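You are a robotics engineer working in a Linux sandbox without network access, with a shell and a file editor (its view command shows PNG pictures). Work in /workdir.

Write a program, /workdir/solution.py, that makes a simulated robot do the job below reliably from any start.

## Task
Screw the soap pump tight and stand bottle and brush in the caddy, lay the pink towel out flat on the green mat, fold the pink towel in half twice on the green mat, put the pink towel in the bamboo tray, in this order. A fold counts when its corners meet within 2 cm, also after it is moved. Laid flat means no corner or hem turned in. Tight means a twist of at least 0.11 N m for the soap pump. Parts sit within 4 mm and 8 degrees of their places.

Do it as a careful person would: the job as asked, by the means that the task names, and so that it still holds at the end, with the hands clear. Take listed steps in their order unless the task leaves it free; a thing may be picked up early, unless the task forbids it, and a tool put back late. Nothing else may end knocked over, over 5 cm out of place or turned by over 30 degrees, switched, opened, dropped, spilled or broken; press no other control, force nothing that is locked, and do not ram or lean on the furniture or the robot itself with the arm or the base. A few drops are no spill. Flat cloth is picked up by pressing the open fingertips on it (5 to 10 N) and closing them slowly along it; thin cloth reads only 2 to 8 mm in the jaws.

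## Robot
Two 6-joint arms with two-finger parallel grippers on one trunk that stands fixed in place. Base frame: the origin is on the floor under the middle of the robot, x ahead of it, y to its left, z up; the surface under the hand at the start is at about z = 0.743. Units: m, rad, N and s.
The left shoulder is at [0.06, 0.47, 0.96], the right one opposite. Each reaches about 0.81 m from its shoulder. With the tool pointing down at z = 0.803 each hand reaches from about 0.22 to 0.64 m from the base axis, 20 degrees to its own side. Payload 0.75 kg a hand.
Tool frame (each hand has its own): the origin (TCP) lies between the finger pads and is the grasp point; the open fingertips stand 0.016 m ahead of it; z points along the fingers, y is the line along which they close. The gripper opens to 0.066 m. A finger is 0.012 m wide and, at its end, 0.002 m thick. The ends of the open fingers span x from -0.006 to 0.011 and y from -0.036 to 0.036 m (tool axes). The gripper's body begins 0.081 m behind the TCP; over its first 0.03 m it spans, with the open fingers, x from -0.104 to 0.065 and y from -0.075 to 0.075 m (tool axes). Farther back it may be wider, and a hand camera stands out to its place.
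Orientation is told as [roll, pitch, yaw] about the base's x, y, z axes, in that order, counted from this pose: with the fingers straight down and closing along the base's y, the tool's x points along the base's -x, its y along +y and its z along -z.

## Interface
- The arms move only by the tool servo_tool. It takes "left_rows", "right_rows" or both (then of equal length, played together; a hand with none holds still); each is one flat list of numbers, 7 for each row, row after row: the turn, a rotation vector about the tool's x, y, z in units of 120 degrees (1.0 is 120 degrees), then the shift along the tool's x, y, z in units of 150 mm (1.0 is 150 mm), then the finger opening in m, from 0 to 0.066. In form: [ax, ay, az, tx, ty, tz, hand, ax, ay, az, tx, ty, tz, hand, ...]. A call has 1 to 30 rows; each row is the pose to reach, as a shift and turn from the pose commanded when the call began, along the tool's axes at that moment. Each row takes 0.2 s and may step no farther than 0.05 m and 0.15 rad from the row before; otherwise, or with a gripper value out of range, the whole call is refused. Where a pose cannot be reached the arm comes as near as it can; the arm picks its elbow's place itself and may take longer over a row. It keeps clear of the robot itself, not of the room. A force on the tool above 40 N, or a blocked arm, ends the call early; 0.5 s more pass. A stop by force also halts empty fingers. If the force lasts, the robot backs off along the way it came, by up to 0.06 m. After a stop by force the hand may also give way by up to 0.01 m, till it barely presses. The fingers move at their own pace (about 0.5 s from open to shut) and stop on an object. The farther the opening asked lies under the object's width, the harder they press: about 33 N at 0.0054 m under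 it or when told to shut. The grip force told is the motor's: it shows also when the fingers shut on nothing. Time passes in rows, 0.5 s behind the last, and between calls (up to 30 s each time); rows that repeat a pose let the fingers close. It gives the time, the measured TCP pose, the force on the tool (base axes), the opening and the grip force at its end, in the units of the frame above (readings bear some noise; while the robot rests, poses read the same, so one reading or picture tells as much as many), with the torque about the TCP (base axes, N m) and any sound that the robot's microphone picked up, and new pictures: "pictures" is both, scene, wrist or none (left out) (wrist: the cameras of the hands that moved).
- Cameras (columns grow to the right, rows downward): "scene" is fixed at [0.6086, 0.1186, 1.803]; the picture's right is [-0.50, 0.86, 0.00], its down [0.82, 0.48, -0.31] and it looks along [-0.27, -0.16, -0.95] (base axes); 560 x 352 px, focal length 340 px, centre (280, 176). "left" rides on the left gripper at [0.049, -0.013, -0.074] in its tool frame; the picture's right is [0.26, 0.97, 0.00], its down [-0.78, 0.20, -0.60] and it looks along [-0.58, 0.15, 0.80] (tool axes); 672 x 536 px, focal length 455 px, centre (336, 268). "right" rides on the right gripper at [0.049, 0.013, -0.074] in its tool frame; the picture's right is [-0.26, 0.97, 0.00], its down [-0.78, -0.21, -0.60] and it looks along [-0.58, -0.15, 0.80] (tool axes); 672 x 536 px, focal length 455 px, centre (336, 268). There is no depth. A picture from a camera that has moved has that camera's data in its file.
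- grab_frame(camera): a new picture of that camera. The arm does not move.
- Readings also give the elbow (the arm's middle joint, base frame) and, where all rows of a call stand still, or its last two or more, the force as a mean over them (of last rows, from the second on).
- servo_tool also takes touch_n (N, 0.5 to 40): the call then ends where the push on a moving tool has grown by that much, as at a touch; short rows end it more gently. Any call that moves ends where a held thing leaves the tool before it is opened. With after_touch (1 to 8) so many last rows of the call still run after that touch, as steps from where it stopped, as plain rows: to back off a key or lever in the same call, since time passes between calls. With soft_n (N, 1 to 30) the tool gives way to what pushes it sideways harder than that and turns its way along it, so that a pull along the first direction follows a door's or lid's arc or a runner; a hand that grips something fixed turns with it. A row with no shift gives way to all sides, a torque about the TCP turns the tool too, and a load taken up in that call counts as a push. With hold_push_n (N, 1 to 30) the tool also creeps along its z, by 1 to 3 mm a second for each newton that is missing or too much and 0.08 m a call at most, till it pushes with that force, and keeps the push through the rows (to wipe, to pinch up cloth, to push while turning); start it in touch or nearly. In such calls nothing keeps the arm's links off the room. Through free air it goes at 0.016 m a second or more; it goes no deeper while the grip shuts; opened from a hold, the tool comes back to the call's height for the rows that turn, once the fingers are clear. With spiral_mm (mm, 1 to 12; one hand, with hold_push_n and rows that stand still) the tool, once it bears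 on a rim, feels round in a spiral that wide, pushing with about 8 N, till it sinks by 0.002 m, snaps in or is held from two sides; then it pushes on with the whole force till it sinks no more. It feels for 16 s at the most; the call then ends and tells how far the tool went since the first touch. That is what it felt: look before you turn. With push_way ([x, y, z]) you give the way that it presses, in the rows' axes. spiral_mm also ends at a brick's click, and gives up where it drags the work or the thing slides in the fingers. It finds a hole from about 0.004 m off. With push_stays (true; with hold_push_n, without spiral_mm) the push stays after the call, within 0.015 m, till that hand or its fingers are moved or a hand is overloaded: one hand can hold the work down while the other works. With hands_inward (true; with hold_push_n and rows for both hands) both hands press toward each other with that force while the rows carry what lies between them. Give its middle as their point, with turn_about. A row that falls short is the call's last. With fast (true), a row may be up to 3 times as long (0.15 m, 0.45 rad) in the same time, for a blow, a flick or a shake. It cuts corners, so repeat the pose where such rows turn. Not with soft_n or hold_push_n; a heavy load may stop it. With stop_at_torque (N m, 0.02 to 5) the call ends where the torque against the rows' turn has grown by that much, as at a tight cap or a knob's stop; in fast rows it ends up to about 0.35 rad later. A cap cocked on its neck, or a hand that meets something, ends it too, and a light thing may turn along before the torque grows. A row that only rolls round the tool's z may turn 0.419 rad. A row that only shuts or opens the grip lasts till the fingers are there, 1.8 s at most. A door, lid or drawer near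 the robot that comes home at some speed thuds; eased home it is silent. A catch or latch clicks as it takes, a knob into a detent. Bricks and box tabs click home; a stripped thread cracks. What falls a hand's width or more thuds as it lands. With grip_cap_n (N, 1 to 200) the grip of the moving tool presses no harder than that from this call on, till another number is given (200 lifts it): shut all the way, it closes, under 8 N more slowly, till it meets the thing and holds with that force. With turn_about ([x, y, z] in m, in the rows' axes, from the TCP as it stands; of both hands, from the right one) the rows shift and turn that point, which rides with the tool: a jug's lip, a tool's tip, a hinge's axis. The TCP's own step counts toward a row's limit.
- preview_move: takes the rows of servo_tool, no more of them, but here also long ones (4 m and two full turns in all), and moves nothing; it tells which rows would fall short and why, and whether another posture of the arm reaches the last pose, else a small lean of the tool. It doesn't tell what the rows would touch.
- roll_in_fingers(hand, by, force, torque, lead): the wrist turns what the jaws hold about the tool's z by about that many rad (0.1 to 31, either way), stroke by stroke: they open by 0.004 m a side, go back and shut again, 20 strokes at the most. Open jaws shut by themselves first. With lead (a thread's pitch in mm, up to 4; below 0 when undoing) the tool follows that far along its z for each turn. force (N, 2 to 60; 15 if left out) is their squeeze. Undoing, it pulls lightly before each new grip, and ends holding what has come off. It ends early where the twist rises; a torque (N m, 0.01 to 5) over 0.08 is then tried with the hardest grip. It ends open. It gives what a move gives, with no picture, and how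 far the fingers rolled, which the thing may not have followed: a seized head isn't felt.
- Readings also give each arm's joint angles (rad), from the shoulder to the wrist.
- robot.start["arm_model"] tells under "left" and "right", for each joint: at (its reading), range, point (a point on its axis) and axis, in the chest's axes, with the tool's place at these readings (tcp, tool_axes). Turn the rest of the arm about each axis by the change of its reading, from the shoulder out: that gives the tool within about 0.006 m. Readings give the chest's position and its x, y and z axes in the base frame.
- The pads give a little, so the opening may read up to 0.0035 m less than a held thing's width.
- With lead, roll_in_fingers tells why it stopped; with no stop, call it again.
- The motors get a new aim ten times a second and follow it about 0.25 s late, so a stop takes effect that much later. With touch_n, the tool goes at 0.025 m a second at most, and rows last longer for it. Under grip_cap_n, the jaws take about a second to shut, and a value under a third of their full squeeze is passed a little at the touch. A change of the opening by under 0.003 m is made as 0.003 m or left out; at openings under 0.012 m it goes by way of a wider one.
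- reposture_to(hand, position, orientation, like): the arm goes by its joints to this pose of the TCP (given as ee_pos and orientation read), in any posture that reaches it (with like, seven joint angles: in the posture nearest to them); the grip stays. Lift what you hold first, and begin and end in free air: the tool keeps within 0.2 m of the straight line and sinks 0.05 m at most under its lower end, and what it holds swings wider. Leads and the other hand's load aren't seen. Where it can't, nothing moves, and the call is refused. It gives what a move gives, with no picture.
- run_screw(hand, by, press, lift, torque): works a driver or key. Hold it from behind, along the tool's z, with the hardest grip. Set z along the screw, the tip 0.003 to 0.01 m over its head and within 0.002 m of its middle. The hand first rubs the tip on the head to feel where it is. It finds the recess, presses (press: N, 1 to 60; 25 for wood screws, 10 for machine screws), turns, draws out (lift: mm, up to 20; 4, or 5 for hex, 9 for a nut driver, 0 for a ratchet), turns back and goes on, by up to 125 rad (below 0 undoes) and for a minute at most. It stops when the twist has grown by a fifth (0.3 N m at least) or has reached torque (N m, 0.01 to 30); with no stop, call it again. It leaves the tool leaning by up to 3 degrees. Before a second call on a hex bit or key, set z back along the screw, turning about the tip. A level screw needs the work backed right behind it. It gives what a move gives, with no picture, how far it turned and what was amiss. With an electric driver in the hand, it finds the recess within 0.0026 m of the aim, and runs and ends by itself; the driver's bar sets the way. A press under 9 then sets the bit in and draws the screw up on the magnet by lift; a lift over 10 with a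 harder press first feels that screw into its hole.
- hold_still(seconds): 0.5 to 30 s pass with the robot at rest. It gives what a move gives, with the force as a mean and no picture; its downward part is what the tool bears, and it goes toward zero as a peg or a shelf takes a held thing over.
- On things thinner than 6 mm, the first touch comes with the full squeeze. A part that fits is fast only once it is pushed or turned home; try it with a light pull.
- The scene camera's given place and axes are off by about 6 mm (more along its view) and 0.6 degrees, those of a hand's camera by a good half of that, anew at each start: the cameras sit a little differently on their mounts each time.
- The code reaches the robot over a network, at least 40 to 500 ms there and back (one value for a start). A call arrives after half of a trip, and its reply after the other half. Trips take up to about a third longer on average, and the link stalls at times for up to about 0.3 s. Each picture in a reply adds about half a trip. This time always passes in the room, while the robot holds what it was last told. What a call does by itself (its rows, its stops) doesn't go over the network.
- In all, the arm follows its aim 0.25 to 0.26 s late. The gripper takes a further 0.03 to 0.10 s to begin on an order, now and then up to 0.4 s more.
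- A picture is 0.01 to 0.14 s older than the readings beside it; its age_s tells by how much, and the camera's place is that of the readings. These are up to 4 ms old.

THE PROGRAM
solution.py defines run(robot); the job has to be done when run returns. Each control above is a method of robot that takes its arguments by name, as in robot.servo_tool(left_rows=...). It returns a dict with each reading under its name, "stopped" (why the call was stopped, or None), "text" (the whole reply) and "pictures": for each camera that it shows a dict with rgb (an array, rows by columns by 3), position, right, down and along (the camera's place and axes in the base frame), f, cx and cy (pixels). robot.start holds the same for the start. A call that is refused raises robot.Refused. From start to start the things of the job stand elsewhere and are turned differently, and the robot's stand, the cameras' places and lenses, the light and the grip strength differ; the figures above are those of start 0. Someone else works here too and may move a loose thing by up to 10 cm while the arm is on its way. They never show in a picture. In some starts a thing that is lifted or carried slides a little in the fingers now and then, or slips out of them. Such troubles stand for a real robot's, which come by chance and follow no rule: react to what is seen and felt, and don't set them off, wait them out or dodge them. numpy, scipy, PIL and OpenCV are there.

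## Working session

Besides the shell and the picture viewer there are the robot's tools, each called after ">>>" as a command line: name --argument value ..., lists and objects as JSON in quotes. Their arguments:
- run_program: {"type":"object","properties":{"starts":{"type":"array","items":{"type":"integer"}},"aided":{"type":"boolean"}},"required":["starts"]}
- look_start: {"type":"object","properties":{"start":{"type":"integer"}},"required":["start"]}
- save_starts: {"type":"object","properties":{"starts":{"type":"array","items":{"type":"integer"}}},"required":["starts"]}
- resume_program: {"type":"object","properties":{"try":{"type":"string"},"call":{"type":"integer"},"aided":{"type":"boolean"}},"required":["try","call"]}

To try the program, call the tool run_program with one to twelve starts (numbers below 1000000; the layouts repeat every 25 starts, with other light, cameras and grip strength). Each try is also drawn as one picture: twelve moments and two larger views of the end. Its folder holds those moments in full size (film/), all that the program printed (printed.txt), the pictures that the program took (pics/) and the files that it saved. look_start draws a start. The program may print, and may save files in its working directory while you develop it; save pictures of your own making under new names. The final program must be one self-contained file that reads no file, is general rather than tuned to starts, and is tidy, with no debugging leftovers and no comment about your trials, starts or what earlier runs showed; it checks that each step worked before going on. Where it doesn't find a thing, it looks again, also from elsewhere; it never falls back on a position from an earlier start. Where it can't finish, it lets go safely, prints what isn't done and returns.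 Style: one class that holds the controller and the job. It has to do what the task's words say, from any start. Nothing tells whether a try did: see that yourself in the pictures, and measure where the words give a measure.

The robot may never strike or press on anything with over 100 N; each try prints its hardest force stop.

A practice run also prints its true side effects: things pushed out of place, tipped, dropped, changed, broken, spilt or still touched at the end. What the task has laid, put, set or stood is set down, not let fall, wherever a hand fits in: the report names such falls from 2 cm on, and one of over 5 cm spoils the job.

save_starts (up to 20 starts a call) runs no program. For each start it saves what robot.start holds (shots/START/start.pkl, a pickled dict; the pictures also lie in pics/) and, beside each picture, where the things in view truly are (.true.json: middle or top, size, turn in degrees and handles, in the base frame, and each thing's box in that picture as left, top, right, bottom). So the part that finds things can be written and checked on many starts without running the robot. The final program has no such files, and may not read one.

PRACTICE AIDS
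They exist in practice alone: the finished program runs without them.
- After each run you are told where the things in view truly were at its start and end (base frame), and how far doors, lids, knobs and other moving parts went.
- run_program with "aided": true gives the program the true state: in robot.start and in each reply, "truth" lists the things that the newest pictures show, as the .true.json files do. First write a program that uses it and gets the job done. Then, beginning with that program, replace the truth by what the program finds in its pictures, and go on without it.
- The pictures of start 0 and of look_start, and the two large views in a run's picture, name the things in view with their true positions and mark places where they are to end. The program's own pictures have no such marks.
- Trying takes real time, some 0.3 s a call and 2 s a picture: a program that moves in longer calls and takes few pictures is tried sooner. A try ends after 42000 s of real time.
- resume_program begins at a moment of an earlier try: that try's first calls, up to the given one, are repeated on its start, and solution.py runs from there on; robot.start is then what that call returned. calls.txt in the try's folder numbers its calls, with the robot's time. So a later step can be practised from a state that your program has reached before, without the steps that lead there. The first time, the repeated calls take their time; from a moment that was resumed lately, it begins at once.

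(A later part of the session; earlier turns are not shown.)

```bash
cd /workdir/dev; cat src/m_things.py
```

```text
    # ------------------------------------------------------------ finding the small things

    def drawn(self, view, *shapes):
        """The part of a picture that these things cover, with a margin."""
        parts = [placed(self.things[shape.name], part) for shape in shapes if shape.name in self.things
                 for part in shape.parts + shape.bulk]
        return cv2.dilate(silhouette(view, parts).view(np.uint8), np.ones((7, 7), np.uint8)) > 0

    def notice(self, view, shape, track=False):
        """Notes where a thing rests, if a picture shows it. Tracking, its last pose is tried first."""
        last, pose, quality = self.things.get(shape.name), None, 0
        hidden = self.drawn(view, *[CADDY] * (shape is PUMP))
        if track:
            pose, quality = fit_outline(view, shape, last, CLOSE_BY, hidden)
            pose = at_height(pose[0], last[0][2]), pose[1]
        if quality < (0.4 if track and not stands(last) and shape is not PUMP else 0.75):
            pose = find(view, shape, self.mat, hidden, self.retrying, last if track else None) or (pose if quality > 0.55 else None)
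            if pose is not None and shape in (PUMP, DISPENSER) and stands(pose) and view.name != "scene":
                pose = pose[0], facing_nozzle(view, pose[0] + (shape is DISPENSER) * SCREWED)
        if pose is not None:
            self.things[shape.name] = pose
        self.seen(shape, pose, quality)
        return pose is not None

    def middle(self, shape):
        return placed(self.things[shape.name], shape.middle)

    def locate(self, shape):
        """Looks for a thing where it was last, then with the scene camera, then all over the table."""
        def close_look(spot):
            distance = norm((spot - self.arm["left"].links.shoulder)[:2])
            return self.notice(self.watch("left", spot, 0.3, np.clip(2 * distance - 0.45, 0, 0.4)), shape, shape is FILLED)

        if shape.name in self.things and close_look(self.middle(shape)):
            return
        self.park("left")
        if self.notice(self.look("scene"), shape) and close_look(self.middle(shape)):
            return
        for x, y in ((0.3, 0.4), (0.47, 0.4), (0.64, 0.4), (0.64, 0.22), (0.47, 0.22), (0.3, 0.22), (0.3, 0.03), (0.47, 0.03)):
            if close_look(np.array([x, y, TABLE_Z + 0.03])) and close_look(self.middle(shape)):
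                return
        raise RuntimeError(f"the {shape.name} was not found")

    # ------------------------------------------------------------ taking, carrying and setting down

    def columns(self, but):
        """Upright cylinders (x, y, top, radius) that hold the small things, except one."""
        return np.array([[*placed(pose, np.array(middle)) + radius * UP, radius] for name, pose in self.things.items()
                         if SHAPES[name] is not but for middle, radius in SHAPES[name].columns]).reshape(-1, 4)

    def has_room(self, position, axes, opening, shape, margin, hand="left"):
        """Whether a hand can come to a pose from above without touching anything but a thing."""
        joints = self.solve(hand, position, axes)
        if (not all(self.within_reach(hand, position + rise * UP, axes) for rise in (0, 0.035))
                or abs(joints[4]) < 0.15 or abs(joints[5]) > 2.7
                or any(alike((position, axes), pose, 0.08, 0.2) for pose in self.arm[hand].refused)):
            return False
        points, columns = placed((position, axes), gripper_points(opening)), self.columns(shape)
        beside = norm(points[:, None, :2] - columns[:, :2]) - columns[:, 3]
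        platform = np.maximum(points[:, 0] - PLATFORM_X, points[:, 2] - PLATFORM_Z)
        own_base = norm((points - self.arm[hand].links.shoulder)[:, :2]) - BASE_RADIUS
        return (np.all(np.maximum(beside, 2 * (points[:, 2:] - columns[:, 2])) > margin)
                and platform.min() > 0.012 + margin / 2 and own_base.min() > margin
                and points[:, 2].min() > ground_height(self.mat, position) + 0.001)

    def upright_grips(self, shape, feet, grip, opening):
        """Tool poses with one common lean that hold a round thing standing at each of several places."""
        for margin in (0.014, 0.007, 0.0):
            for lean in np.radians(sorted(range(-32, 53, 4), key=lambda lean: abs(lean - 1))):
                poses = []
                for foot in feet:
                    frames = (tool_axes(self.outward("left", foot) + spin, lean)
                              for spin in np.radians(sorted(range(-135, 136, 15), key=abs)))
                    options = ((foot + grip[0] * UP - axes @ [PAD_X, 0, grip[1]], axes) for axes in frames)
                    poses.append(next((pose for pose in options if self.has_room(*pose, opening, shape, margin)), None))
                if all(poses):
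                    return poses
        raise RuntimeError(f"there is no room to hold the {shape.name}")

    def collar_grip(self, shape, pose, height):
        """A tool pose over the pump's collar, with the nozzle between the fingers."""
        out = self.outward("left", pose[0])
        for _, axes in leanings(out + wrap(heading(pose[1][:, 0]) - out, np.pi), out, 30):
            if stands(pose) and self.has_room(pose[0] + height * UP, axes, 0.055, shape, 0.002):
                return pose[0] + height * UP, axes
        raise RuntimeError(f"there is no room to hold the {shape.name}")

    def waist_grip(self, shape, pose):
        """A tool pose that holds a lying thing across its waist."""
        waist, along = placed(pose, shape.waist[0] * UP), heading(pose[1][:, 2])
        options = sorted(((cost + 1.5 * abs(off), axes)
                          for off in ((0, -15, 15, -30, 30, -75, 75) if shape is PUMP else (0, -12, 12))
                          for cost, axes in leanings(along + np.radians(off), self.outward("left", waist), 45)),
                         key=lambda option: option[0])
        for margin in (0.008, 0.0):
            for _, axes in options:
                for rise in np.arange(0, 0.26 * shape.waist[1], 0.003):
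                    position = waist + rise * UP - axes @ [PAD_X, 0, 0.007]
                    if not stands(pose) and self.has_room(position, axes, shape.waist[1] + 0.017, shape, margin):
                        return position, axes
        raise RuntimeError(f"there is no room to hold the {shape.name}")

    def take(self, shape, plan, opening, force, hover):
        """Grips a thing with the left hand as a plan for its pose says, following it if it is moved meanwhile."""
        for _ in range(5):
            first = self.things[shape.name]
            spot, frame = plan(first)
            self.travel("left", self.pulled_in("left", spot - hover * frame[:, 2] + 0.012 * frame[:, 0], frame), frame, opening)
            for _ in range(2):
                if not self.notice(self.look("left"), shape, track=True):
                    self.locate(shape)
                    break
                if not alike(first, self.things[shape.name], 0.007, 0.25):
                    break
                swing = about_z(heading((self.things[shape.name][1] @ first[1].T)[:, 0]))
                position, axes = self.middle(shape) + swing @ (spot - placed(first, shape.middle)), swing @ frame
                self.move("left", position - 0.8 * hover * axes[:, 2], axes)
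            else:
                return self.close_on(shape, position, axes, force)
        raise RuntimeError(f"the {shape.name} could not be approached")

    def close_on(self, shape, position, axes, force):
        """The last stretch of a grip, corrected by a look between the fingers."""
        expected = self.things[shape.name]
        stopped = self.move("left", position, axes, step=0.012)
        pose, quality = fit_outline(self.look("left"), shape, expected, CLOSE_BY, reach=0.005)
        self.seen(shape, pose, quality)
        if stopped or (quality < 0.4 and stands(expected)):
            raise RuntimeError(f"the {shape.name} is not between the fingers")
        if quality < 0.4:
            pose = expected
        shift = placed(pose, shape.middle) - placed(expected, shape.middle)
        self.move("left", position + np.clip(shift, [-0.01, -0.01, 0], 0.01))
        self.settle("left", 0.0012, 0.002, 4)
        origin, frame = in_frame(self.pose("left"), pose)
        width = self.set_fingers("left", 0.0, 7, grip_cap_n=force)
        self.say("grip", shape.name, mm(width), mm(origin))
        if abs(width - (shape.width if stands(pose) else shape.waist[1])) > 0.005:
            raise RuntimeError(f"the {shape.name} could not be gripped")
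        self.held = origin - np.array([0, origin[1] - frame[1, 2] * (origin @ frame[:, 2]), 0]), frame
        self.cargo, self.things[shape.name] = shape, pose

    def foot(self):
        return placed(self.pose("left"), self.held[0])

    def check_hold(self):
        shape = self.cargo
        self.things[shape.name] = compose(self.pose("left"), self.held)
        if self.width("left") < shape.width - 0.008:
            self.cargo = None
            raise RuntimeError(f"the {shape.name} slipped from the fingers")

    def turned_like(self, axes):
        """The left tool's axes, turned about the vertical to face the way these do."""
        first = self.goal("left")[1]
        return about_z(heading((axes @ first.T)[:, 0])) @ first

    def carry(self, position, axes):
        """Carries the held thing to above a tool pose, by the way on which it can stay lowest."""
        shape, (start, first) = self.cargo, self.goal("left")
        columns, swing = self.columns(shape), heading((axes @ first.T)[:, 0])
        spin = self.spin("left") + swing - wrap(self.outward("left", position) - self.outward("left", start))
        swing += wrap(spin) - spin
        body = placed(compose((start, first), self.held), np.vstack(shape.parts + shape.bulk))
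        under, radius = start[2] - body[:, 2].min(), norm((body - self.foot())[:, :2]).max()
        shares = np.linspace(0, 1, 2 + int(max(norm(position - start) / 0.022, abs(swing) / 0.12)))
        frames = [about_z(share * swing) @ first for share in shares]
        aside = np.cross(unit(at_height(position - start, 0)), UP)
        options = []
        for bow in np.linspace(-0.16, 0.16, 9):
            points = start + shares[:, None] * (position - start) + bow * np.sin(np.pi * shares)[:, None] * aside
            feet = points + [frame @ self.held[0] for frame in frames]
            near = norm(feet[:, None, :2] - columns[:, :2]) < columns[:, 3] + radius + 0.02
            floor = np.where(near, columns[:, 2], MAT_Z).max(1, initial=MAT_Z) + 0.015 + under
            floor[-1] = max(floor[-1], position[2])
            points[:, 2] = (floor - 0.02 * np.maximum(np.abs(np.subtract.outer(*[np.arange(len(floor))] * 2)) - 1, 0)).max(1)
            fine = all(self.has_room(point, frame, shape.width, shape, 0.004) for point, frame in zip(points[1:-1], frames[1:-1]))
            options.append((points[:, 2].mean() + 0.05 * abs(bow) + (not fine), points))
        cost, points = min(options, key=lambda option: option[0])
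        if cost > 1.5:
            points = options[4][1]
            points[:, 2] = np.maximum(points[:, 2], columns[:, 2].max() + 0.015 + under)
        path = []
        for point, frame in zip(points, frames):
            path += self.line("left", self.pulled_in("left", point, frame), frame, 0.033, path[-1] if path else None)
        stopped = self.follow({"left": path})
        self.check_hold()
        if stopped:
            raise RuntimeError(f"the way of the {shape.name} was blocked")

    def put_down(self, foot, axes=None):
        """Carries the held thing's foot to a spot of the mat and sets it down there."""
        here, first = self.goal("left")
        if axes is None:
            swing = self.outward("left", foot) - self.outward("left", here) - self.spin("left")
            frames = [about_z(swing + extra) @ first for extra in np.radians(sorted(range(-135, 136, 15), key=abs))]
            axes = next((frame for frame in frames
                         if self.has_room(foot - frame @ self.held[0], frame, OPEN, self.cargo, 0.005)), frames[0])
        self.carry(foot - axes @ self.held[0], axes)
        self.set_down(foot - axes @ self.held[0])

    def set_down(self, position):
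        """Lowers what the left hand holds until it rests, and lets go."""
        shape = self.cargo
        self.move("left", position + 0.008 * UP, step=0.01)
        self.settle("left", 0.003, 0.002, 2)
        self.check_hold()
        self.move("left", position - 0.001 * UP, step=0.003, free=False)
        self.things[shape.name] = compose((position, self.goal("left")[1]), self.held)
        self.let_go()

    def let_go(self):
        """Opens the left hand and draws it back from what stands between its fingers."""
        self.cargo = None
        self.set_fingers("left", min(OPEN, max(self.arm["left"].opening, self.width("left") + 0.022)), 4)
        here, axes = self.goal("left")
        if here[2] < SAFE_Z:
            self.move("left", self.pulled_in("left", here - 0.07 * axes[:, 2], axes), step=0.02)

    def recover(self):
        """After a step has failed: sets down what is held, and gets both hands clear."""
        if self.cargo:
            upright = stands(self.things[self.cargo.name])
            self.resync("left")
            with suppress(RuntimeError):
                self.put_down(standing_spot(self.cargo) if upright else LYING_SPOT + lying_height(self.cargo) * UP)
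        self.let_go()
        if self.goal("right")[0][2] < SAFE_Z:
            self.release_bottle()

    # ------------------------------------------------------------ fitting one thing into another

    def sight(self, base, mouth):
        """Measures the held thing and another in one picture. Returns the offset from its foot to a spot of the other."""
        shape, view = self.cargo, self.look("left")
        self.check_hold()
        pose, quality = fit_outline(view, shape, self.things[shape.name], IN_HAND, reach=0.005)
        self.seen(shape, pose, quality, self.things[shape.name])
        if quality > 0.6:
            self.things[shape.name], self.held = pose, in_frame(self.pose("left"), pose)
        hidden = self.drawn(view, *(other for other in SHAPES.values() if other not in (base, CADDY)))
        origin, axes = self.things[base.name]
        origin = at_height(origin, max(origin[2], ground_height(self.mat, origin) - 0.0007))
        pose, quality = fit_outline(view, base, (origin, axes), CLOSE_BY * [1, 1, 0.5, 1, 1, 0.3], hidden)
        self.seen(base, pose, quality, self.things[base.name])
        if quality > 0.3:
            self.things[base.name] = pose
        elif base is FILLED:
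            quality = fit_outline(view, DISPENSER, self.in_hole(DISPENSER, base), CLOSE_BY / 2, self.drawn(view, shape), 0.004)[1] / 2
        return placed(self.things[base.name], mouth) - self.foot(), quality

    def press_down(self, distance):
        """Lowers the left hand in short steps straight over its spot, until it has gone so far or bears on something."""
        spot = self.goal("left")[0]
        aim = spot.copy()
        for height in np.arange(0.004, distance + 0.008, 0.004):
            aim[2] = spot[2] - height
            stopped = self.move("left", aim, step=0.0021, free=False)
            drift = self.pose("left")[0] - at_height(spot, aim[2])
            if stopped or drift[2] > 0.006:
                return
            aim -= np.clip(0.5 * drift, -0.0008, 0.0008)

    def seat(self, base, mouth, axes, depth, play, aside=0.0):
        """Brings the held thing's foot over an opening of another thing and lowers it in by a depth."""
        def aim(offset):
            frame = self.goal("left")[1]
            frame = turn(turn_between((frame @ self.held[1])[:, 2], UP)) @ frame
            return placed(self.things[base.name], mouth) + offset - frame @ self.held[0], frame

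        axes = self.turned_like(axes)
        self.carry(placed(self.things[base.name], mouth) + 0.025 * UP + aside * axes[:, 0] - axes @ self.held[0], axes)
        self.set_fingers("left", 0.0, 4)
        if self.sight(base, mouth)[1] < 0.3:
            raise RuntimeError(f"the {base.name} is not where it was")
        for nudge in ([0, 0, 0], [0, 0, 0], [1, 0, 0], [-1, 0, 0], [0, 1, 0], [0, -1, 0]):
            self.move("left", *aim(0.014 * UP), step=0.02)
            self.sight(base, mouth)
            self.move("left", *aim(0.005 * UP + play * axes @ nudge), step=0.005)
            self.settle("left", 0.0006, 0.003, 6)
            self.say("settled", mm(self.pose("left")[0] - self.goal("left")[0])); self.truth_line(self.cargo, base)
            self.press_down(depth + 0.005)
            sunk = self.sight(base, mouth)[0]
            self.say("sunk", mm(sunk)); self.truth_line(self.cargo, base)
            if sunk[2] > 0.3 * depth:
                return
        raise RuntimeError(f"the {self.cargo.name} does not go into its place")

    # ------------------------------------------------------------ the pump, the bottle and the brush

    def fetch_bottle(self):
        """Stands the bottle on the mat, where both hands reach it."""
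        def grips(pose):
            return self.upright_grips(BOTTLE, [pose[0], BOTTLE_SPOT], (0.06, 0.0), OPEN)

        self.take(BOTTLE, lambda pose: grips(pose)[0], OPEN, 25, 0.085)
        self.put_down(BOTTLE_SPOT)

    def lay_outward(self, shape):
        """Moves a lying thing to the mat, with its top pointing away from the left shoulder as far as the wrist can turn it."""
        self.take(shape, lambda pose: self.waist_grip(shape, pose), shape.waist[1] + 0.017, 15 if shape is PUMP else 25, 0.07)
        facing = heading(-self.unleaned("left")[:, 0])
        spin = np.clip(wrap(facing - heading(self.things[shape.name][1][:, 2])), -2.5, 2.5)
        axes = about_z(self.outward("left", LYING_SPOT) + spin - facing) @ self.goal("left")[1]
        foot = LYING_SPOT - shape.waist[0] * axes @ self.held[1][:, 2]
        self.put_down(at_height(foot, MAT_Z + lying_height(shape)), axes)

    def stand_up(self, shape):
        """Takes a lying thing with the hand leaning back, and swings it upright."""
        pose, spot = self.things[shape.name], standing_spot(shape)
        axes = tool_axes(heading(pose[1][:, 2]), np.radians(-38))
        position = placed(pose, shape.waist[0] * UP) - axes @ [PAD_X, 0, 0.008]
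        self.travel("left", position - 1.3 * shape.waist[1] * axes[:, 2], axes, min(shape.waist[1] + 0.019, OPEN))
        self.close_on(shape, position, axes, 10 if shape is PUMP else 25)
        frame = tool_axes(self.outward("left", spot), np.radians(50))
        body = placed(self.held, np.vstack(shape.parts + shape.bulk))
        end = at_height(spot - frame @ self.held[0], MAT_Z - (body @ frame.T)[:, 2].min())
        path = self.line("left", position + 0.03 * UP)
        self.follow({"left": path + self.line("left", end + 0.025 * UP, frame, start=path[-1])})
        self.set_down(end)

    def set_upright(self, shape):
        """Finds a thing, and stands it on the mat if it lies."""
        for _ in range(5):
            self.locate(shape)
            pose = self.things[shape.name]
            if stands(pose):
                return
            aside = wrap(heading(pose[1][:, 2]) - self.outward("left", LYING_SPOT))
            if abs(aside) < 0.3 and norm((placed(pose, shape.waist[0] * UP) - LYING_SPOT)[:2]) < 0.025:
                self.stand_up(shape)
            else:
                self.lay_outward(shape)
        raise RuntimeError(f"the {shape.name} does not come to stand")

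    def hold_bottle(self, shape):
        """The right hand grips the bottle from the side. It looks for it, unless the left hand holds it by its pump."""
        pose = self.things[shape.name]
        axes = tool_axes(self.outward("right", pose[0]) + 0.35, np.radians(85))
        grip = 0.066 * UP - axes @ [PAD_X, 0, 0.004]
        self.travel("right", pose[0] + grip - 0.08 * axes[:, 2] + 0.005 * UP, axes, OPEN)
        for back in (0.04, 0.0):
            if shape is BOTTLE:
                pose, quality = fit_outline(self.look("right"), shape, pose, CLOSE_BY * [1, 1, 1.5, 3, 3, 1], reach=0.012)
                self.seen(shape, pose, quality, self.things[shape.name])
                if quality < 0.35:
                    raise RuntimeError("the soap bottle is not where it was")
            self.move("right", pose[0] + grip - back * axes[:, 2], step=0.012)
        self.settle("right", tries=3)
        if abs(self.set_fingers("right", 0.0, 7, grip_cap_n=25) - BOTTLE.width) > 0.005:
            raise RuntimeError("the soap bottle could not be held")

    def release_bottle(self):
        self.set_fingers("right", OPEN)
        here, axes = self.goal("right")
        self.move("right", here - 0.08 * axes[:, 2], step=0.02)
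        self.move("right", at_height(self.goal("right")[0], SAFE_Z))
        self.park("right")

    def put_on_pump(self):
        """Brings the bottle and the pump to the mat, and seats the pump on the bottle's neck."""
        self.set_upright(BOTTLE)
        if norm((self.things[BOTTLE.name][0] - BOTTLE_SPOT)[:2]) > 0.02:
            self.fetch_bottle()
        self.set_upright(PUMP)
        self.take(PUMP, lambda pose: self.collar_grip(PUMP, pose, COLLAR_GRIP), 0.055, 30, 0.065)
        self.hold_bottle(BOTTLE)
        yaw = self.outward("left", BOTTLE_SPOT) + 0.5
        self.seat(BOTTLE, NECK - 0.0019 * level(yaw) @ self.things[BOTTLE.name][1], tool_axes(yaw), 0.0065, 0.0012)
        del self.things[PUMP.name]
        self.things[DISPENSER.name] = self.things.pop(BOTTLE.name)

    def take_dispenser(self):
        self.take(DISPENSER, lambda pose: self.collar_grip(DISPENSER, pose, SCREWED[2] + COLLAR_GRIP), 0.055, 30, 0.06)

    def regrip_collar(self, collar, back):
        """Opens the left hand, turns it back by an angle, and takes the collar anew with the fingers upright."""
        self.set_fingers("left", OPEN)
        self.move("left", collar, self.unleaned("left"))
        self.roll("left", -back)
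        if not self.arm["left"].sure:
            self.resync("left")
        self.move("left", collar, self.unleaned("left"))
        self.settle("left", 0.0012, 0.002, 3)
        if abs(self.set_fingers("left", 0.0, 6, grip_cap_n=30) - PUMP.width) > 0.005:
            raise RuntimeError("the soap pump could not be gripped")
        self.move("left", collar - 0.003 * UP, free=False)

    def twist(self):
        """The torque with which the pump's collar resists being turned on."""
        if not -0.005 < self.width("left") - PUMP.width < 0.002:
            raise RuntimeError("the fingers are not on the soap pump's collar")
        axes = forward(self.arm["left"].links, self.read_joints("left"))[1]
        self.say("twist %.2f" % (-axes[:, 2] @ self.reading["left_ft_torque"]), mm(self.pose("left")[0]), mm(self.width("left")), "room %.2f" % self.roll_room("left")[1], (self.reading["stopped"] or "")[:70]); self.truth_line(PUMP, BOTTLE)
        return -axes[:, 2] @ self.reading["left_ft_torque"]

    def tighten(self, collar):
        """Screws the seated pump tight: in long strokes while it runs freely, then in small steps until it resists.

        The hand goes back by half turns, which keep the nozzle between its fingers."""
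        if norm(self.goal("left")[1][:2, 2]) > 0.05:
            self.regrip_collar(collar, 0.0)
        free_steps, twists = 0, [0.0, 0.0]
        for _ in range(50):
            if self.roll_room("left")[1] < 0.15 + 0.5 * (free_steps > 0):
                self.regrip_collar(collar, np.pi)
                free_steps = min(free_steps, 0)
            elif self.width("left") < PUMP.width - 0.0015:
                self.regrip_collar(collar, 0.0)
            if free_steps > 0:
                stopped = self.roll("left", self.roll_room("left")[1] - 0.6, 0.2, stop_at_torque=0.12)[1]
                free_steps = -3 if stopped else 0
            else:
                self.roll("left", 0.15)
            twists.append(min(self.twist(), 2 * TIGHT))
            if np.mean(twists[-3:]) > TIGHT:
                return
            free_steps += twists[-1] < TIGHT / 2
        raise RuntimeError("the soap pump does not get tight")

    def screw_on_pump(self):
        if DISPENSER.name in self.things:
            self.set_upright(DISPENSER)
            self.take_dispenser()
            self.cargo = None
            self.hold_bottle(DISPENSER)
            rim = self.foot() + SCREWED + 0.004 * UP
        else:
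            self.put_on_pump()
            self.cargo = None
            rim = self.foot() - 0.002 * UP
        self.state("on")
        self.tighten(rim + COLLAR_GRIP * UP)
        self.let_go()
        self.release_bottle()

    def in_hole(self, shape, caddy):
        return placed(self.things[caddy.name], HOLES[shape.name] - 0.026 * UP), np.eye(3)

    def stand_in_caddy(self, shape, caddy):
        def grips(pose):
            return self.upright_grips(shape, [pose[0], self.in_hole(shape, caddy)[0] + 0.002 * UP], (0.055, 0.006), 0.05)

        self.locate(caddy)
        self.set_upright(shape)
        if shape is BRUSH:
            self.take(shape, lambda pose: grips(pose)[0], 0.05, 25, 0.06)
            axes = grips(self.things[shape.name])[1][1]
        else:
            self.take_dispenser()
            out = self.outward("left", self.in_hole(shape, caddy)[0])
            axes = tool_axes(out + wrap(heading(self.things[caddy.name][1][:, 1]) - out, np.pi))
        self.seat(caddy, HOLES[shape.name], axes, 0.026, 0.003, 0.03)
        self.let_go()
        place = self.in_hole(shape, caddy)
        pose, quality = fit_outline(self.look("left"), shape, place, CLOSE_BY)
        self.seen(shape, pose, quality, place)
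        if quality < 0.5 or norm(pose[0] - place[0]) > 0.012:
            raise RuntimeError(f"the {shape.name} does not stand in the caddy")

    def fill_caddy(self):
        scene = self.look("scene")
        for shape in (CADDY, BOTTLE, BRUSH, PUMP):
            self.notice(scene, shape)
        self.persist(self.recover, self.screw_on_pump)
        self.steps_done = 1
        self.state("tight")
        self.persist(self.recover, self.stand_in_caddy, DISPENSER, CADDY)
        self.steps_done = 2
        del self.things[DISPENSER.name]
        self.things[FILLED.name] = self.things.pop(CADDY.name)
        self.persist(self.recover, self.stand_in_caddy, BRUSH, FILLED)
        self.rise("left")
```

```bash
cd /workdir/dev; cat src/j_motion.py; cat exp/pm5.py; cat build.sh; cat pk.py
```

```text
class Job:
    """The controller of both arms, and the steps of the job."""

    def __init__(self, robot):
        self.robot = robot
        self.reading = robot.start
        self.arm = {hand: self.describe_arm(hand) for hand in HANDS}
        self.white = {}
        self.scene_error = np.zeros(6)
        self.mat = None
        self.things = {}
        self.held = None
        self.cargo = None
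        self.retrying = False
        self.laid_by = -1
        self.doubts = 0
        self.steps_done = 0

    def describe_arm(self, hand):
        start, side = self.robot.start, SIDE[hand]
        links = arm_links(start["arm_model"][hand], np.array(start["chest position"]))
        joints = np.delete(start[hand + "_joint angles"], 2)
        right, along = unit(np.array([0.2558 * side, 0.9667, 0])), unit(np.array([-0.577, 0.1526 * side, 0.8024]))
        picture = start["pictures"][hand]
        camera = SimpleNamespace(position=np.array([0.0485, -0.013 * side, -0.074]),
                                 axes=np.c_[right, np.cross(along, right), along], f=picture["f"],
                                 centre=np.array([picture["cx"], picture["cy"]]) - 0.5)
        return SimpleNamespace(links=links, camera=camera, offset=np.zeros(6), goal=joints, command=joints,
                               way=np.zeros(6), bias=np.zeros((2, 6)), sure=False, refused=[],
                               opening=start[hand + "_grip_width"])

    # ------------------------------------------------------------ where the arms are

    def read_joints(self, hand):
        """Joint angles as the motors tell them, refined by the more finely resolved pose reading."""
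        rough = np.delete(self.reading[hand + "_joint angles"], 2)
        axes = Rotation.from_euler("xyz", self.reading[hand + "_orientation"]).as_matrix() @ DOWNWARD
        fine = inverse(self.arm[hand].links, np.array(self.reading[hand + "_ee_pos"]), axes, rough, -0.1)
        return fine if fine is not None and np.abs(fine - rough).max() < 0.006 else rough

    def joints(self, hand):
        return self.read_joints(hand) + self.arm[hand].offset

    def pose(self, hand):
        return forward(self.arm[hand].links, self.joints(hand))

    def goal(self, hand):
        return forward(self.arm[hand].links, self.arm[hand].goal)

    def width(self, hand):
        return self.reading[hand + "_grip_width"]

    def solve(self, hand, position, axes, near=None, margin=0.11):
        arm = self.arm[hand]
        return inverse(arm.links, position, axes, arm.goal if near is None else near, margin)

    def posture(self, hand, position, axes):
        """The joint angles for a pose with the wrist bent the usual way."""
        joints = self.solve(hand, position, axes, PARK_POSTURE)
        if joints is None:
            raise RuntimeError(f"the {hand} hand cannot reach {np.round(position, 3)}")
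        return joints

    def outward(self, hand, point):
        return heading(point - self.arm[hand].links.shoulder)

    def within_reach(self, hand, position, axes):
        links = self.arm[hand].links
        slack = links.upper + links.fore - norm(position - links.hand * axes[:, 2] - links.shoulder)
        return slack > 0.015 and self.solve(hand, position, axes) is not None

    # ------------------------------------------------------------ moving

    def line(self, hand, position, axes=None, step=0.035, start=None):
        """Joint angles along a straight line to a pose."""
        joints = self.arm[hand].goal if start is None else start
        origin, first = forward(self.arm[hand].links, joints)
        swing = np.zeros(3) if axes is None else turn_of(axes @ first.T)
        count = 1 + int(max(norm(position - origin) / step, norm(swing) / (3.5 * step)))
        path = []
        for share in np.arange(1, count + 1) / count:
            joints = self.solve(hand, origin + share * (position - origin), turn(share * swing) @ first, joints, 0.06)
            if joints is None:
                raise RuntimeError(f"the {hand} hand cannot reach {np.round(position, 3)}")
            path.append(joints)
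        return path

    def arc(self, hand, joints, step=0.04, start=None):
        """Joint angles along a straight line in joint space."""
        first = self.arm[hand].goal if start is None else start
        poses = [forward(self.arm[hand].links, first + share * (joints - first)) for share in np.linspace(0, 1, 9)]
        pace = max(max(norm(b[0] - a[0]) / step, norm(turn_of(b[1] @ a[1].T)) / (3.4 * step))
                   for a, b in zip(poses, poses[1:]))
        count = 1 + int(max(8 * pace, np.abs(joints - first).max() / 0.25))
        return list(first + np.arange(1, count + 1)[:, None] / count * (joints - first))

    def commands(self, hand, path):
        """The joint commands that make the sagging, sticking joints follow a path."""
        arm = self.arm[hand]
        previous, way, result = self.joints(hand), arm.way, []
        for joints in path:
            way = np.clip(way + (joints - previous) / 0.004, -1, 1)
            sag, band = sag_and_friction(arm.links, joints)
            bias = arm.bias[0] * (1 - way) / 2 + arm.bias[1] * (1 + way) / 2
            result.append(np.clip(joints - arm.offset - sag + way * band - bias,
                                  arm.links.limits[:, 0] + 0.01, arm.links.limits[:, 1] - 0.01))
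            previous = joints
        arm.way = way
        return result

    def follow(self, paths, openings=None, free=True, **options):
        """Plays joint paths of one or both hands together. Returns why the robot stopped, if it did."""
        count = max(len(path) for path in paths.values())
        tracks = {}
        for hand, path in paths.items():
            arm = self.arm[hand]
            path = list(path) + [path[-1]] * (count - len(path))
            wanted = np.broadcast_to((openings or {}).get(hand, arm.opening), count)
            tracks[hand] = np.c_[[arm.command] + self.commands(hand, path), np.r_[wanted[0], wanted]]
            arm.goal, arm.opening = path[-1], float(wanted[-1])
        stopped = self.play(tracks, **options)
        for hand in paths:
            arm = self.arm[hand]
            if stopped == "out of reach":
                arm.refused.append(self.goal(hand))
            if stopped:
                arm.goal = self.joints(hand)
            elif free:
                error = np.clip(self.joints(hand) - arm.goal, -0.03, 0.03) * (np.abs(arm.way) == 1)
                arm.bias = np.clip(arm.bias + error * np.where([arm.way < 0, arm.way > 0], 1.0, 0.4), -0.05, 0.05)
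        return stopped

    def play(self, tracks, turn_limit=0.145, **options):
        """Sends tracks of joint commands and openings, split into steps and calls that the robot accepts."""
        pieces = np.max([[steps_between(self.arm[hand].links, first[:6], last[:6], turn_limit)
                          for first, last in zip(track, track[1:])] for hand, track in tracks.items()], 0)
        times = np.concatenate([k + np.arange(1, n + 1) / n for k, n in enumerate(pieces)])
        for first in range(0, len(times), 30):
            sent, rows = {}, {}
            for hand, track in tracks.items():
                arm = self.arm[hand]
                sent[hand] = np.array([np.interp(times[first:first + 30], np.arange(len(track)), column)
                                       for column in track.T]).T
                origin, frame = forward(arm.links, arm.command)
                rows[hand + "_rows"] = []
                for row in sent[hand]:
                    position, axes = forward(arm.links, row[:6])
                    rows[hand + "_rows"] += np.r_[turn_of(frame.T @ axes) / np.radians(120),
                                                  (position - origin) @ frame / 0.15, np.clip(row[6], 0, OPEN)].tolist()
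            self.reading = self.robot.servo_tool(**rows, **options)
            stopped = self.reading["stopped"] or ("out of reach" if "out of reach" in self.reading["text"] else None)
            for hand in tracks:
                self.track_command(hand, sent[hand][:, :6], stopped)
            if stopped and "force" in stopped:
                print(f"A hand met something and was stopped after {self.reading['time_s']:.0f} s.")
            if stopped:
                return stopped
        return None

    def track_command(self, hand, sent, stopped):
        """Works out what the arm is now commanded to, also where a call ended early."""
        arm = self.arm[hand]
        if not stopped:
            arm.command = sent[-1]
            return
        joints = self.read_joints(hand)
        neutral = joints - sag_and_friction(arm.links, joints)[0]
        track = np.vstack([arm.command, sent])
        dense = np.vstack([np.linspace(a, b, 20) for a, b in zip(track, track[1:])])
        arm.command = dense[np.argmin(norm((dense - neutral) * [1, 1, 1, 0.3, 0.3, 0.3]))]
        arm.way, arm.bias, arm.sure = np.zeros(6), arm.bias - arm.bias.mean(0), False

    def resync(self, hand):
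        """In free air, makes the arm's command exactly what the controller takes it to be."""
        arm = self.arm[hand]
        position, axes = forward(arm.links, arm.command)
        try:
            self.reading = self.robot.reposture_to(
                hand=hand, position=position.tolist(), like=np.insert(arm.command, 2, 0).tolist(),
                orientation=Rotation.from_matrix(axes @ DOWNWARD).as_euler("xyz").tolist())
        except self.robot.Refused:
            return
        arm.bias, arm.sure = arm.bias - arm.bias.mean(0), True

    def move(self, hand, position, axes=None, opening=None, step=0.035, **options):
        return self.follow({hand: self.line(hand, position, axes, step)},
                           None if opening is None else {hand: opening}, **options)

    def swing(self, hand, position, axes, opening=None):
        """Goes to a pose through free air by the shortest way of the joints."""
        joints = self.posture(hand, position, axes)
        for _ in range(2):
            stopped = self.follow({hand: self.arc(hand, joints)}, None if opening is None else {hand: opening})
            if self.arm[hand].sure:
                break
            self.resync(hand)
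        return stopped

    def travel(self, hand, position, axes, opening=None):
        """Goes to a pose over the top of whatever stands on the table."""
        here, frame = self.goal(hand)
        if norm((position - here)[:2]) < 0.03 and norm(turn_of(axes @ frame.T)) < 0.3 and self.arm[hand].sure:
            return self.move(hand, position, axes, opening)
        if here[2] < SAFE_Z - 0.01:
            self.move(hand, self.pulled_in(hand, at_height(here, SAFE_Z), frame), step=0.045)
        self.swing(hand, self.pulled_in(hand, at_height(position, max(position[2], SAFE_Z)), axes), axes, opening)
        if position[2] < SAFE_Z:
            self.move(hand, position)

    def pulled_in(self, hand, position, axes):
        """A position, brought nearer to the shoulder if it is out of reach."""
        for pull in np.arange(0, 0.15, 0.005):
            nearer = position - pull * level(self.outward(hand, position))
            if self.within_reach(hand, nearer, axes):
                return nearer
        return position

    def settle(self, hand, sideways=0.001, upright=0.003, tries=6):
        """Nudges the command until the tool really stands at its goal."""
        for _ in range(tries):
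            error = self.pose(hand)[0] - self.goal(hand)[0]
            if norm(error[:2]) < sideways and abs(error[2]) < upright:
                return
            self.follow({hand: [self.arm[hand].goal]})

    def set_fingers(self, hand, opening, rows=3, **options):
        """Moves the fingers and leaves the arm's command as it is."""
        arm = self.arm[hand]
        arm.opening = opening
        self.play({hand: np.tile(np.r_[arm.command, opening], (rows + 1, 1))}, **options)
        return self.width(hand)

    def roll(self, hand, angle, pace=0.38, **options):
        """Turns only the last joint, clockwise as the hand sees it. Returns the angle turned, and any stop."""
        arm = self.arm[hand]
        sense, before = arm.links.sense[5], self.read_joints(hand)[5]
        track = np.tile(np.r_[arm.command, arm.opening], (2 + int(abs(angle) / pace), 1))
        track[:, 5] += np.linspace(0, angle * sense, len(track))
        stopped = self.play({hand: track}, 0.41, **options)
        arm.goal = np.r_[arm.goal[:5], self.joints(hand)[5]]
        return (self.read_joints(hand)[5] - before) * sense, stopped

    def roll_room(self, hand):
        """How far the last joint can still be turned back (negative) and on."""
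        arm = self.arm[hand]
        return np.sort((arm.links.limits[5] + [0.12, -0.12] - arm.command[5]) * arm.links.sense[5])

    def park(self, *hands):
        for _ in range(2):
            if not self.follow({hand: self.arc(hand, PARK_POSTURE) for hand in hands}):
                return
            for hand in hands:
                self.resync(hand)

    # ------------------------------------------------------------ cameras

    def hand_view(self, hand, joints):
        camera = self.arm[hand].camera
        position, axes = forward(self.arm[hand].links, joints)
        return SimpleNamespace(position=position + axes @ camera.position, axes=axes @ camera.axes,
                               f=camera.f, centre=camera.centre, name=hand)

    def look(self, name):
        """A new picture with its camera's corrected place."""
        reply = self.robot.grab_frame(camera=name)
        self.reading = {**self.reading, **reply}
        picture = reply["pictures"][name]
        if name == "scene":
            view = SimpleNamespace(position=np.array(picture["position"]), f=picture["f"], name=name,
                                   axes=np.c_[picture["right"], picture["down"], picture["along"]],
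                                   centre=np.array([picture["cx"], picture["cy"]]) - 0.5)
            view = shifted(view, self.scene_error)
        else:
            view = self.hand_view(name, self.joints(name))
            view.joints, view.opening, view.mount = self.read_joints(name), self.width(name), self.arm[name].camera
        view.rgb, view.white = picture["rgb"], self.white.get(name)
        return view

    def calibrate(self):
        """Finds the mat, the cameras' true places and the joints' zero errors from the mat's edges."""
        for hand in HANDS:
            self.resync(hand)
        self.follow({hand: self.line(hand, at_height(self.goal(hand)[0], 1.05)) for hand in HANDS},
                    dict.fromkeys(HANDS, OPEN))
        views = {hand: [] for hand in HANDS}
        for posture in SURVEY_POSTURES:
            self.follow({hand: self.arc(hand, posture) + [posture] for hand in HANDS})
            for hand in HANDS:
                views[hand].append(self.look(hand))
        self.park(*HANDS)
        views["scene"] = [self.look("scene")]
        for name, own in views.items():
            white = table_colour(own)
            for view in own:
                view.border, view.table = mat_border(view.rgb, white, 3 if name == "scene" else 5)
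            table = np.vstack([view.table for view in own])
            if len(table) < 30:
                raise RuntimeError(f"the {name} camera does not see the green mat")
            self.white[name] = np.median(table, 0)
        for hand in HANDS:
            mean = np.mean([view.rgb[..., 1] for view in views[hand]], 0, dtype=np.float32)
            self.arm[hand].camera = fit_mount(self.arm[hand].camera, cv2.GaussianBlur(mean, (0, 0), 1))
        self.fit_arms(views, views["scene"][0])

    def fit_arms(self, views, scene):
        flat = on_plane(scene, scene.border, MAT_Z)[:, :2]
        middle, size, angle = cv2.minAreaRect(flat.astype(np.float32))
        first = np.r_[middle, wrap(np.radians(angle) + (size[0] > size[1]) * np.pi / 2, np.pi)]
        cameras = {hand: self.arm[hand].camera for hand in HANDS}
        spread = np.r_[[0.05] * 3, [0.008] * 3, [0.01] * 3,
                       ([0.02, 0.008, 0.008, 0.03, 0.03, 0.04] + [0.0003] * 3 + [0.002] * 3) * 2]

        def misfit(x):
            mat = first + x[:3]
            parts = [x / spread * 3, border_misfit(shifted(scene, x[3:9]), scene.border, mat)]
            for hand, own in zip(HANDS, x[9:].reshape(2, 12)):
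                self.arm[hand].camera = shifted(cameras[hand], own[6:])
                parts += [border_misfit(self.hand_view(hand, view.joints + own[:6]), view.border[::2], mat)
                          for view in views[hand]]
            return np.concatenate(parts)

        def robust(x, scale):
            values = misfit(x)
            seen = values[len(x):]
            return np.r_[values[:len(x)], np.sign(seen) * scale * np.sqrt(np.log1p((seen / scale) ** 2))]

        x = np.zeros(len(spread))
        for scale in (20, 5, 1.5):
            x = least_squares(robust, x, args=(scale,), x_scale=spread, max_nfev=12).x
        if np.median(np.abs(misfit(x))) > 1.5:
            raise RuntimeError("the cameras do not agree on where the mat is")
        self.mat, self.scene_error = first + x[:3], x[3:9]
        for hand, own in zip(HANDS, x[9:].reshape(2, 12)):
            self.arm[hand].offset = own[:6]
            self.arm[hand].goal = self.arm[hand].goal + own[:6]

class P(Dev):
    def truth_line(self,*a): pass
    def state(self,n): pass
    def plan_drops(self):
        self.rng=np.random.default_rng(self.variant); kinds=['soap bottle carry','soap pump lay','soap pump stand','soap pump seat',DISPENSER.name+' seat','brush seat']
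        self.todo={k for k in kinds if self.rng.random()<.5}; self.kind=None; self.say('PLAN',sorted(self.todo))
    def carry(self,*a):
        caller=sys._getframe(1).f_code.co_name; up=stands(self.things[self.cargo.name])
        self.kind=self.cargo.name+(' seat' if caller=='seat' else ' carry' if up else ' lay')
        try: return super().carry(*a)
        finally: self.kind=None
    def follow(self,paths,openings=None,free=True,**o):
        kind=self.kind if hasattr(self,'kind') else None
        if sys._getframe(1).f_code.co_name=='stand_up' and self.cargo: kind=self.cargo.name+' stand'
        if kind and kind in self.todo and 'left' in paths and len(paths['left'])>3:
            self.todo.discard(kind); path=list(paths['left']); n=len(path); r=int(self.rng.uniform(.1,.9)*n)
            self.say('DROP',kind,'%d/%d'%(r,n),mm(placed(forward(self.arm['left'].links,path[r]),self.held[0])).tolist())
            w=self.width('left'); s=super().follow({'left':path[:r+1]},None,free,**o)
            if s: return s
            self.set_fingers('left',min(OPEN,w+.006),3); self.set_fingers('left',0.0,4)
            self.look('scene'); t=self.true_pose(self.cargo); self.say('FELL',t and [t[k] for k in('centre','tilt','yaw')],'width',mm(self.width('left')))
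            return 'dropped'
        return super().follow(paths,openings,free,**o)
    def stand_in_caddy(self,shape,caddy):
        super().stand_in_caddy(shape,caddy); self.say('IN',shape.name)
def run(robot):
    j=P(robot); j.cap=2400
    try: j.calibrate(); j.plan_drops(); j.fill_caddy(); j.say('DONE')
    except TimeUp: j.say('TIMEUP')
    except RuntimeError as e: j.say('FAILED',e); j.stand_down()
#!/bin/bash
# build.sh [experiment]  -> solution.py
cd /workdir/dev
for f in /workdir/runs/*/cal_*.pkl; do [ -f "$f" ] && cp -n "$f" cal/$(basename $f | sed 's/^cal_//'); done
cat src/[a-y]_*.py > lib.py
cat lib.py src/z_run.py | python3 strip.py > final.py
if [ -n "$1" ]; then cat lib.py devbase.py exp/$1.py > ../solution.py; else cp final.py ../solution.py; fi
python3 -m py_compile final.py ../solution.py && echo built $1 $(date)
import sys,pickle,cv2,numpy as np
sys.path.insert(0,'/workdir/dev')
from lib import *
def load(run):
    vs=pickle.load(open(f'/workdir/runs/{run}/views.pkl','rb')); out=[]
    for d in vs:
        v=SimpleNamespace(**d); v.rgb=cv2.imread(f'/workdir/runs/{run}/v/%03d_%s.png'%(v.n,v.name))[...,::-1].copy(); out.append(v)
    return out
def tile(ims,cols,scale=1.0,out='/workdir/dev/m1.png'):
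    h=max(i.shape[0] for i in ims); w=max(i.shape[1] for i in ims); rows=-(-len(ims)//cols)
    M=np.zeros((rows*h,cols*w,3),np.uint8)
    for k,i in enumerate(ims): M[k//cols*h:k//cols*h+i.shape[0],k%cols*w:k%cols*w+i.shape[1]]=i
    cv2.imwrite(out,cv2.resize(M,None,fx=scale,fy=scale,interpolation=cv2.INTER_AREA)[...,::-1])
def mm(v): return np.round(np.asarray(v)*1000,1)
```

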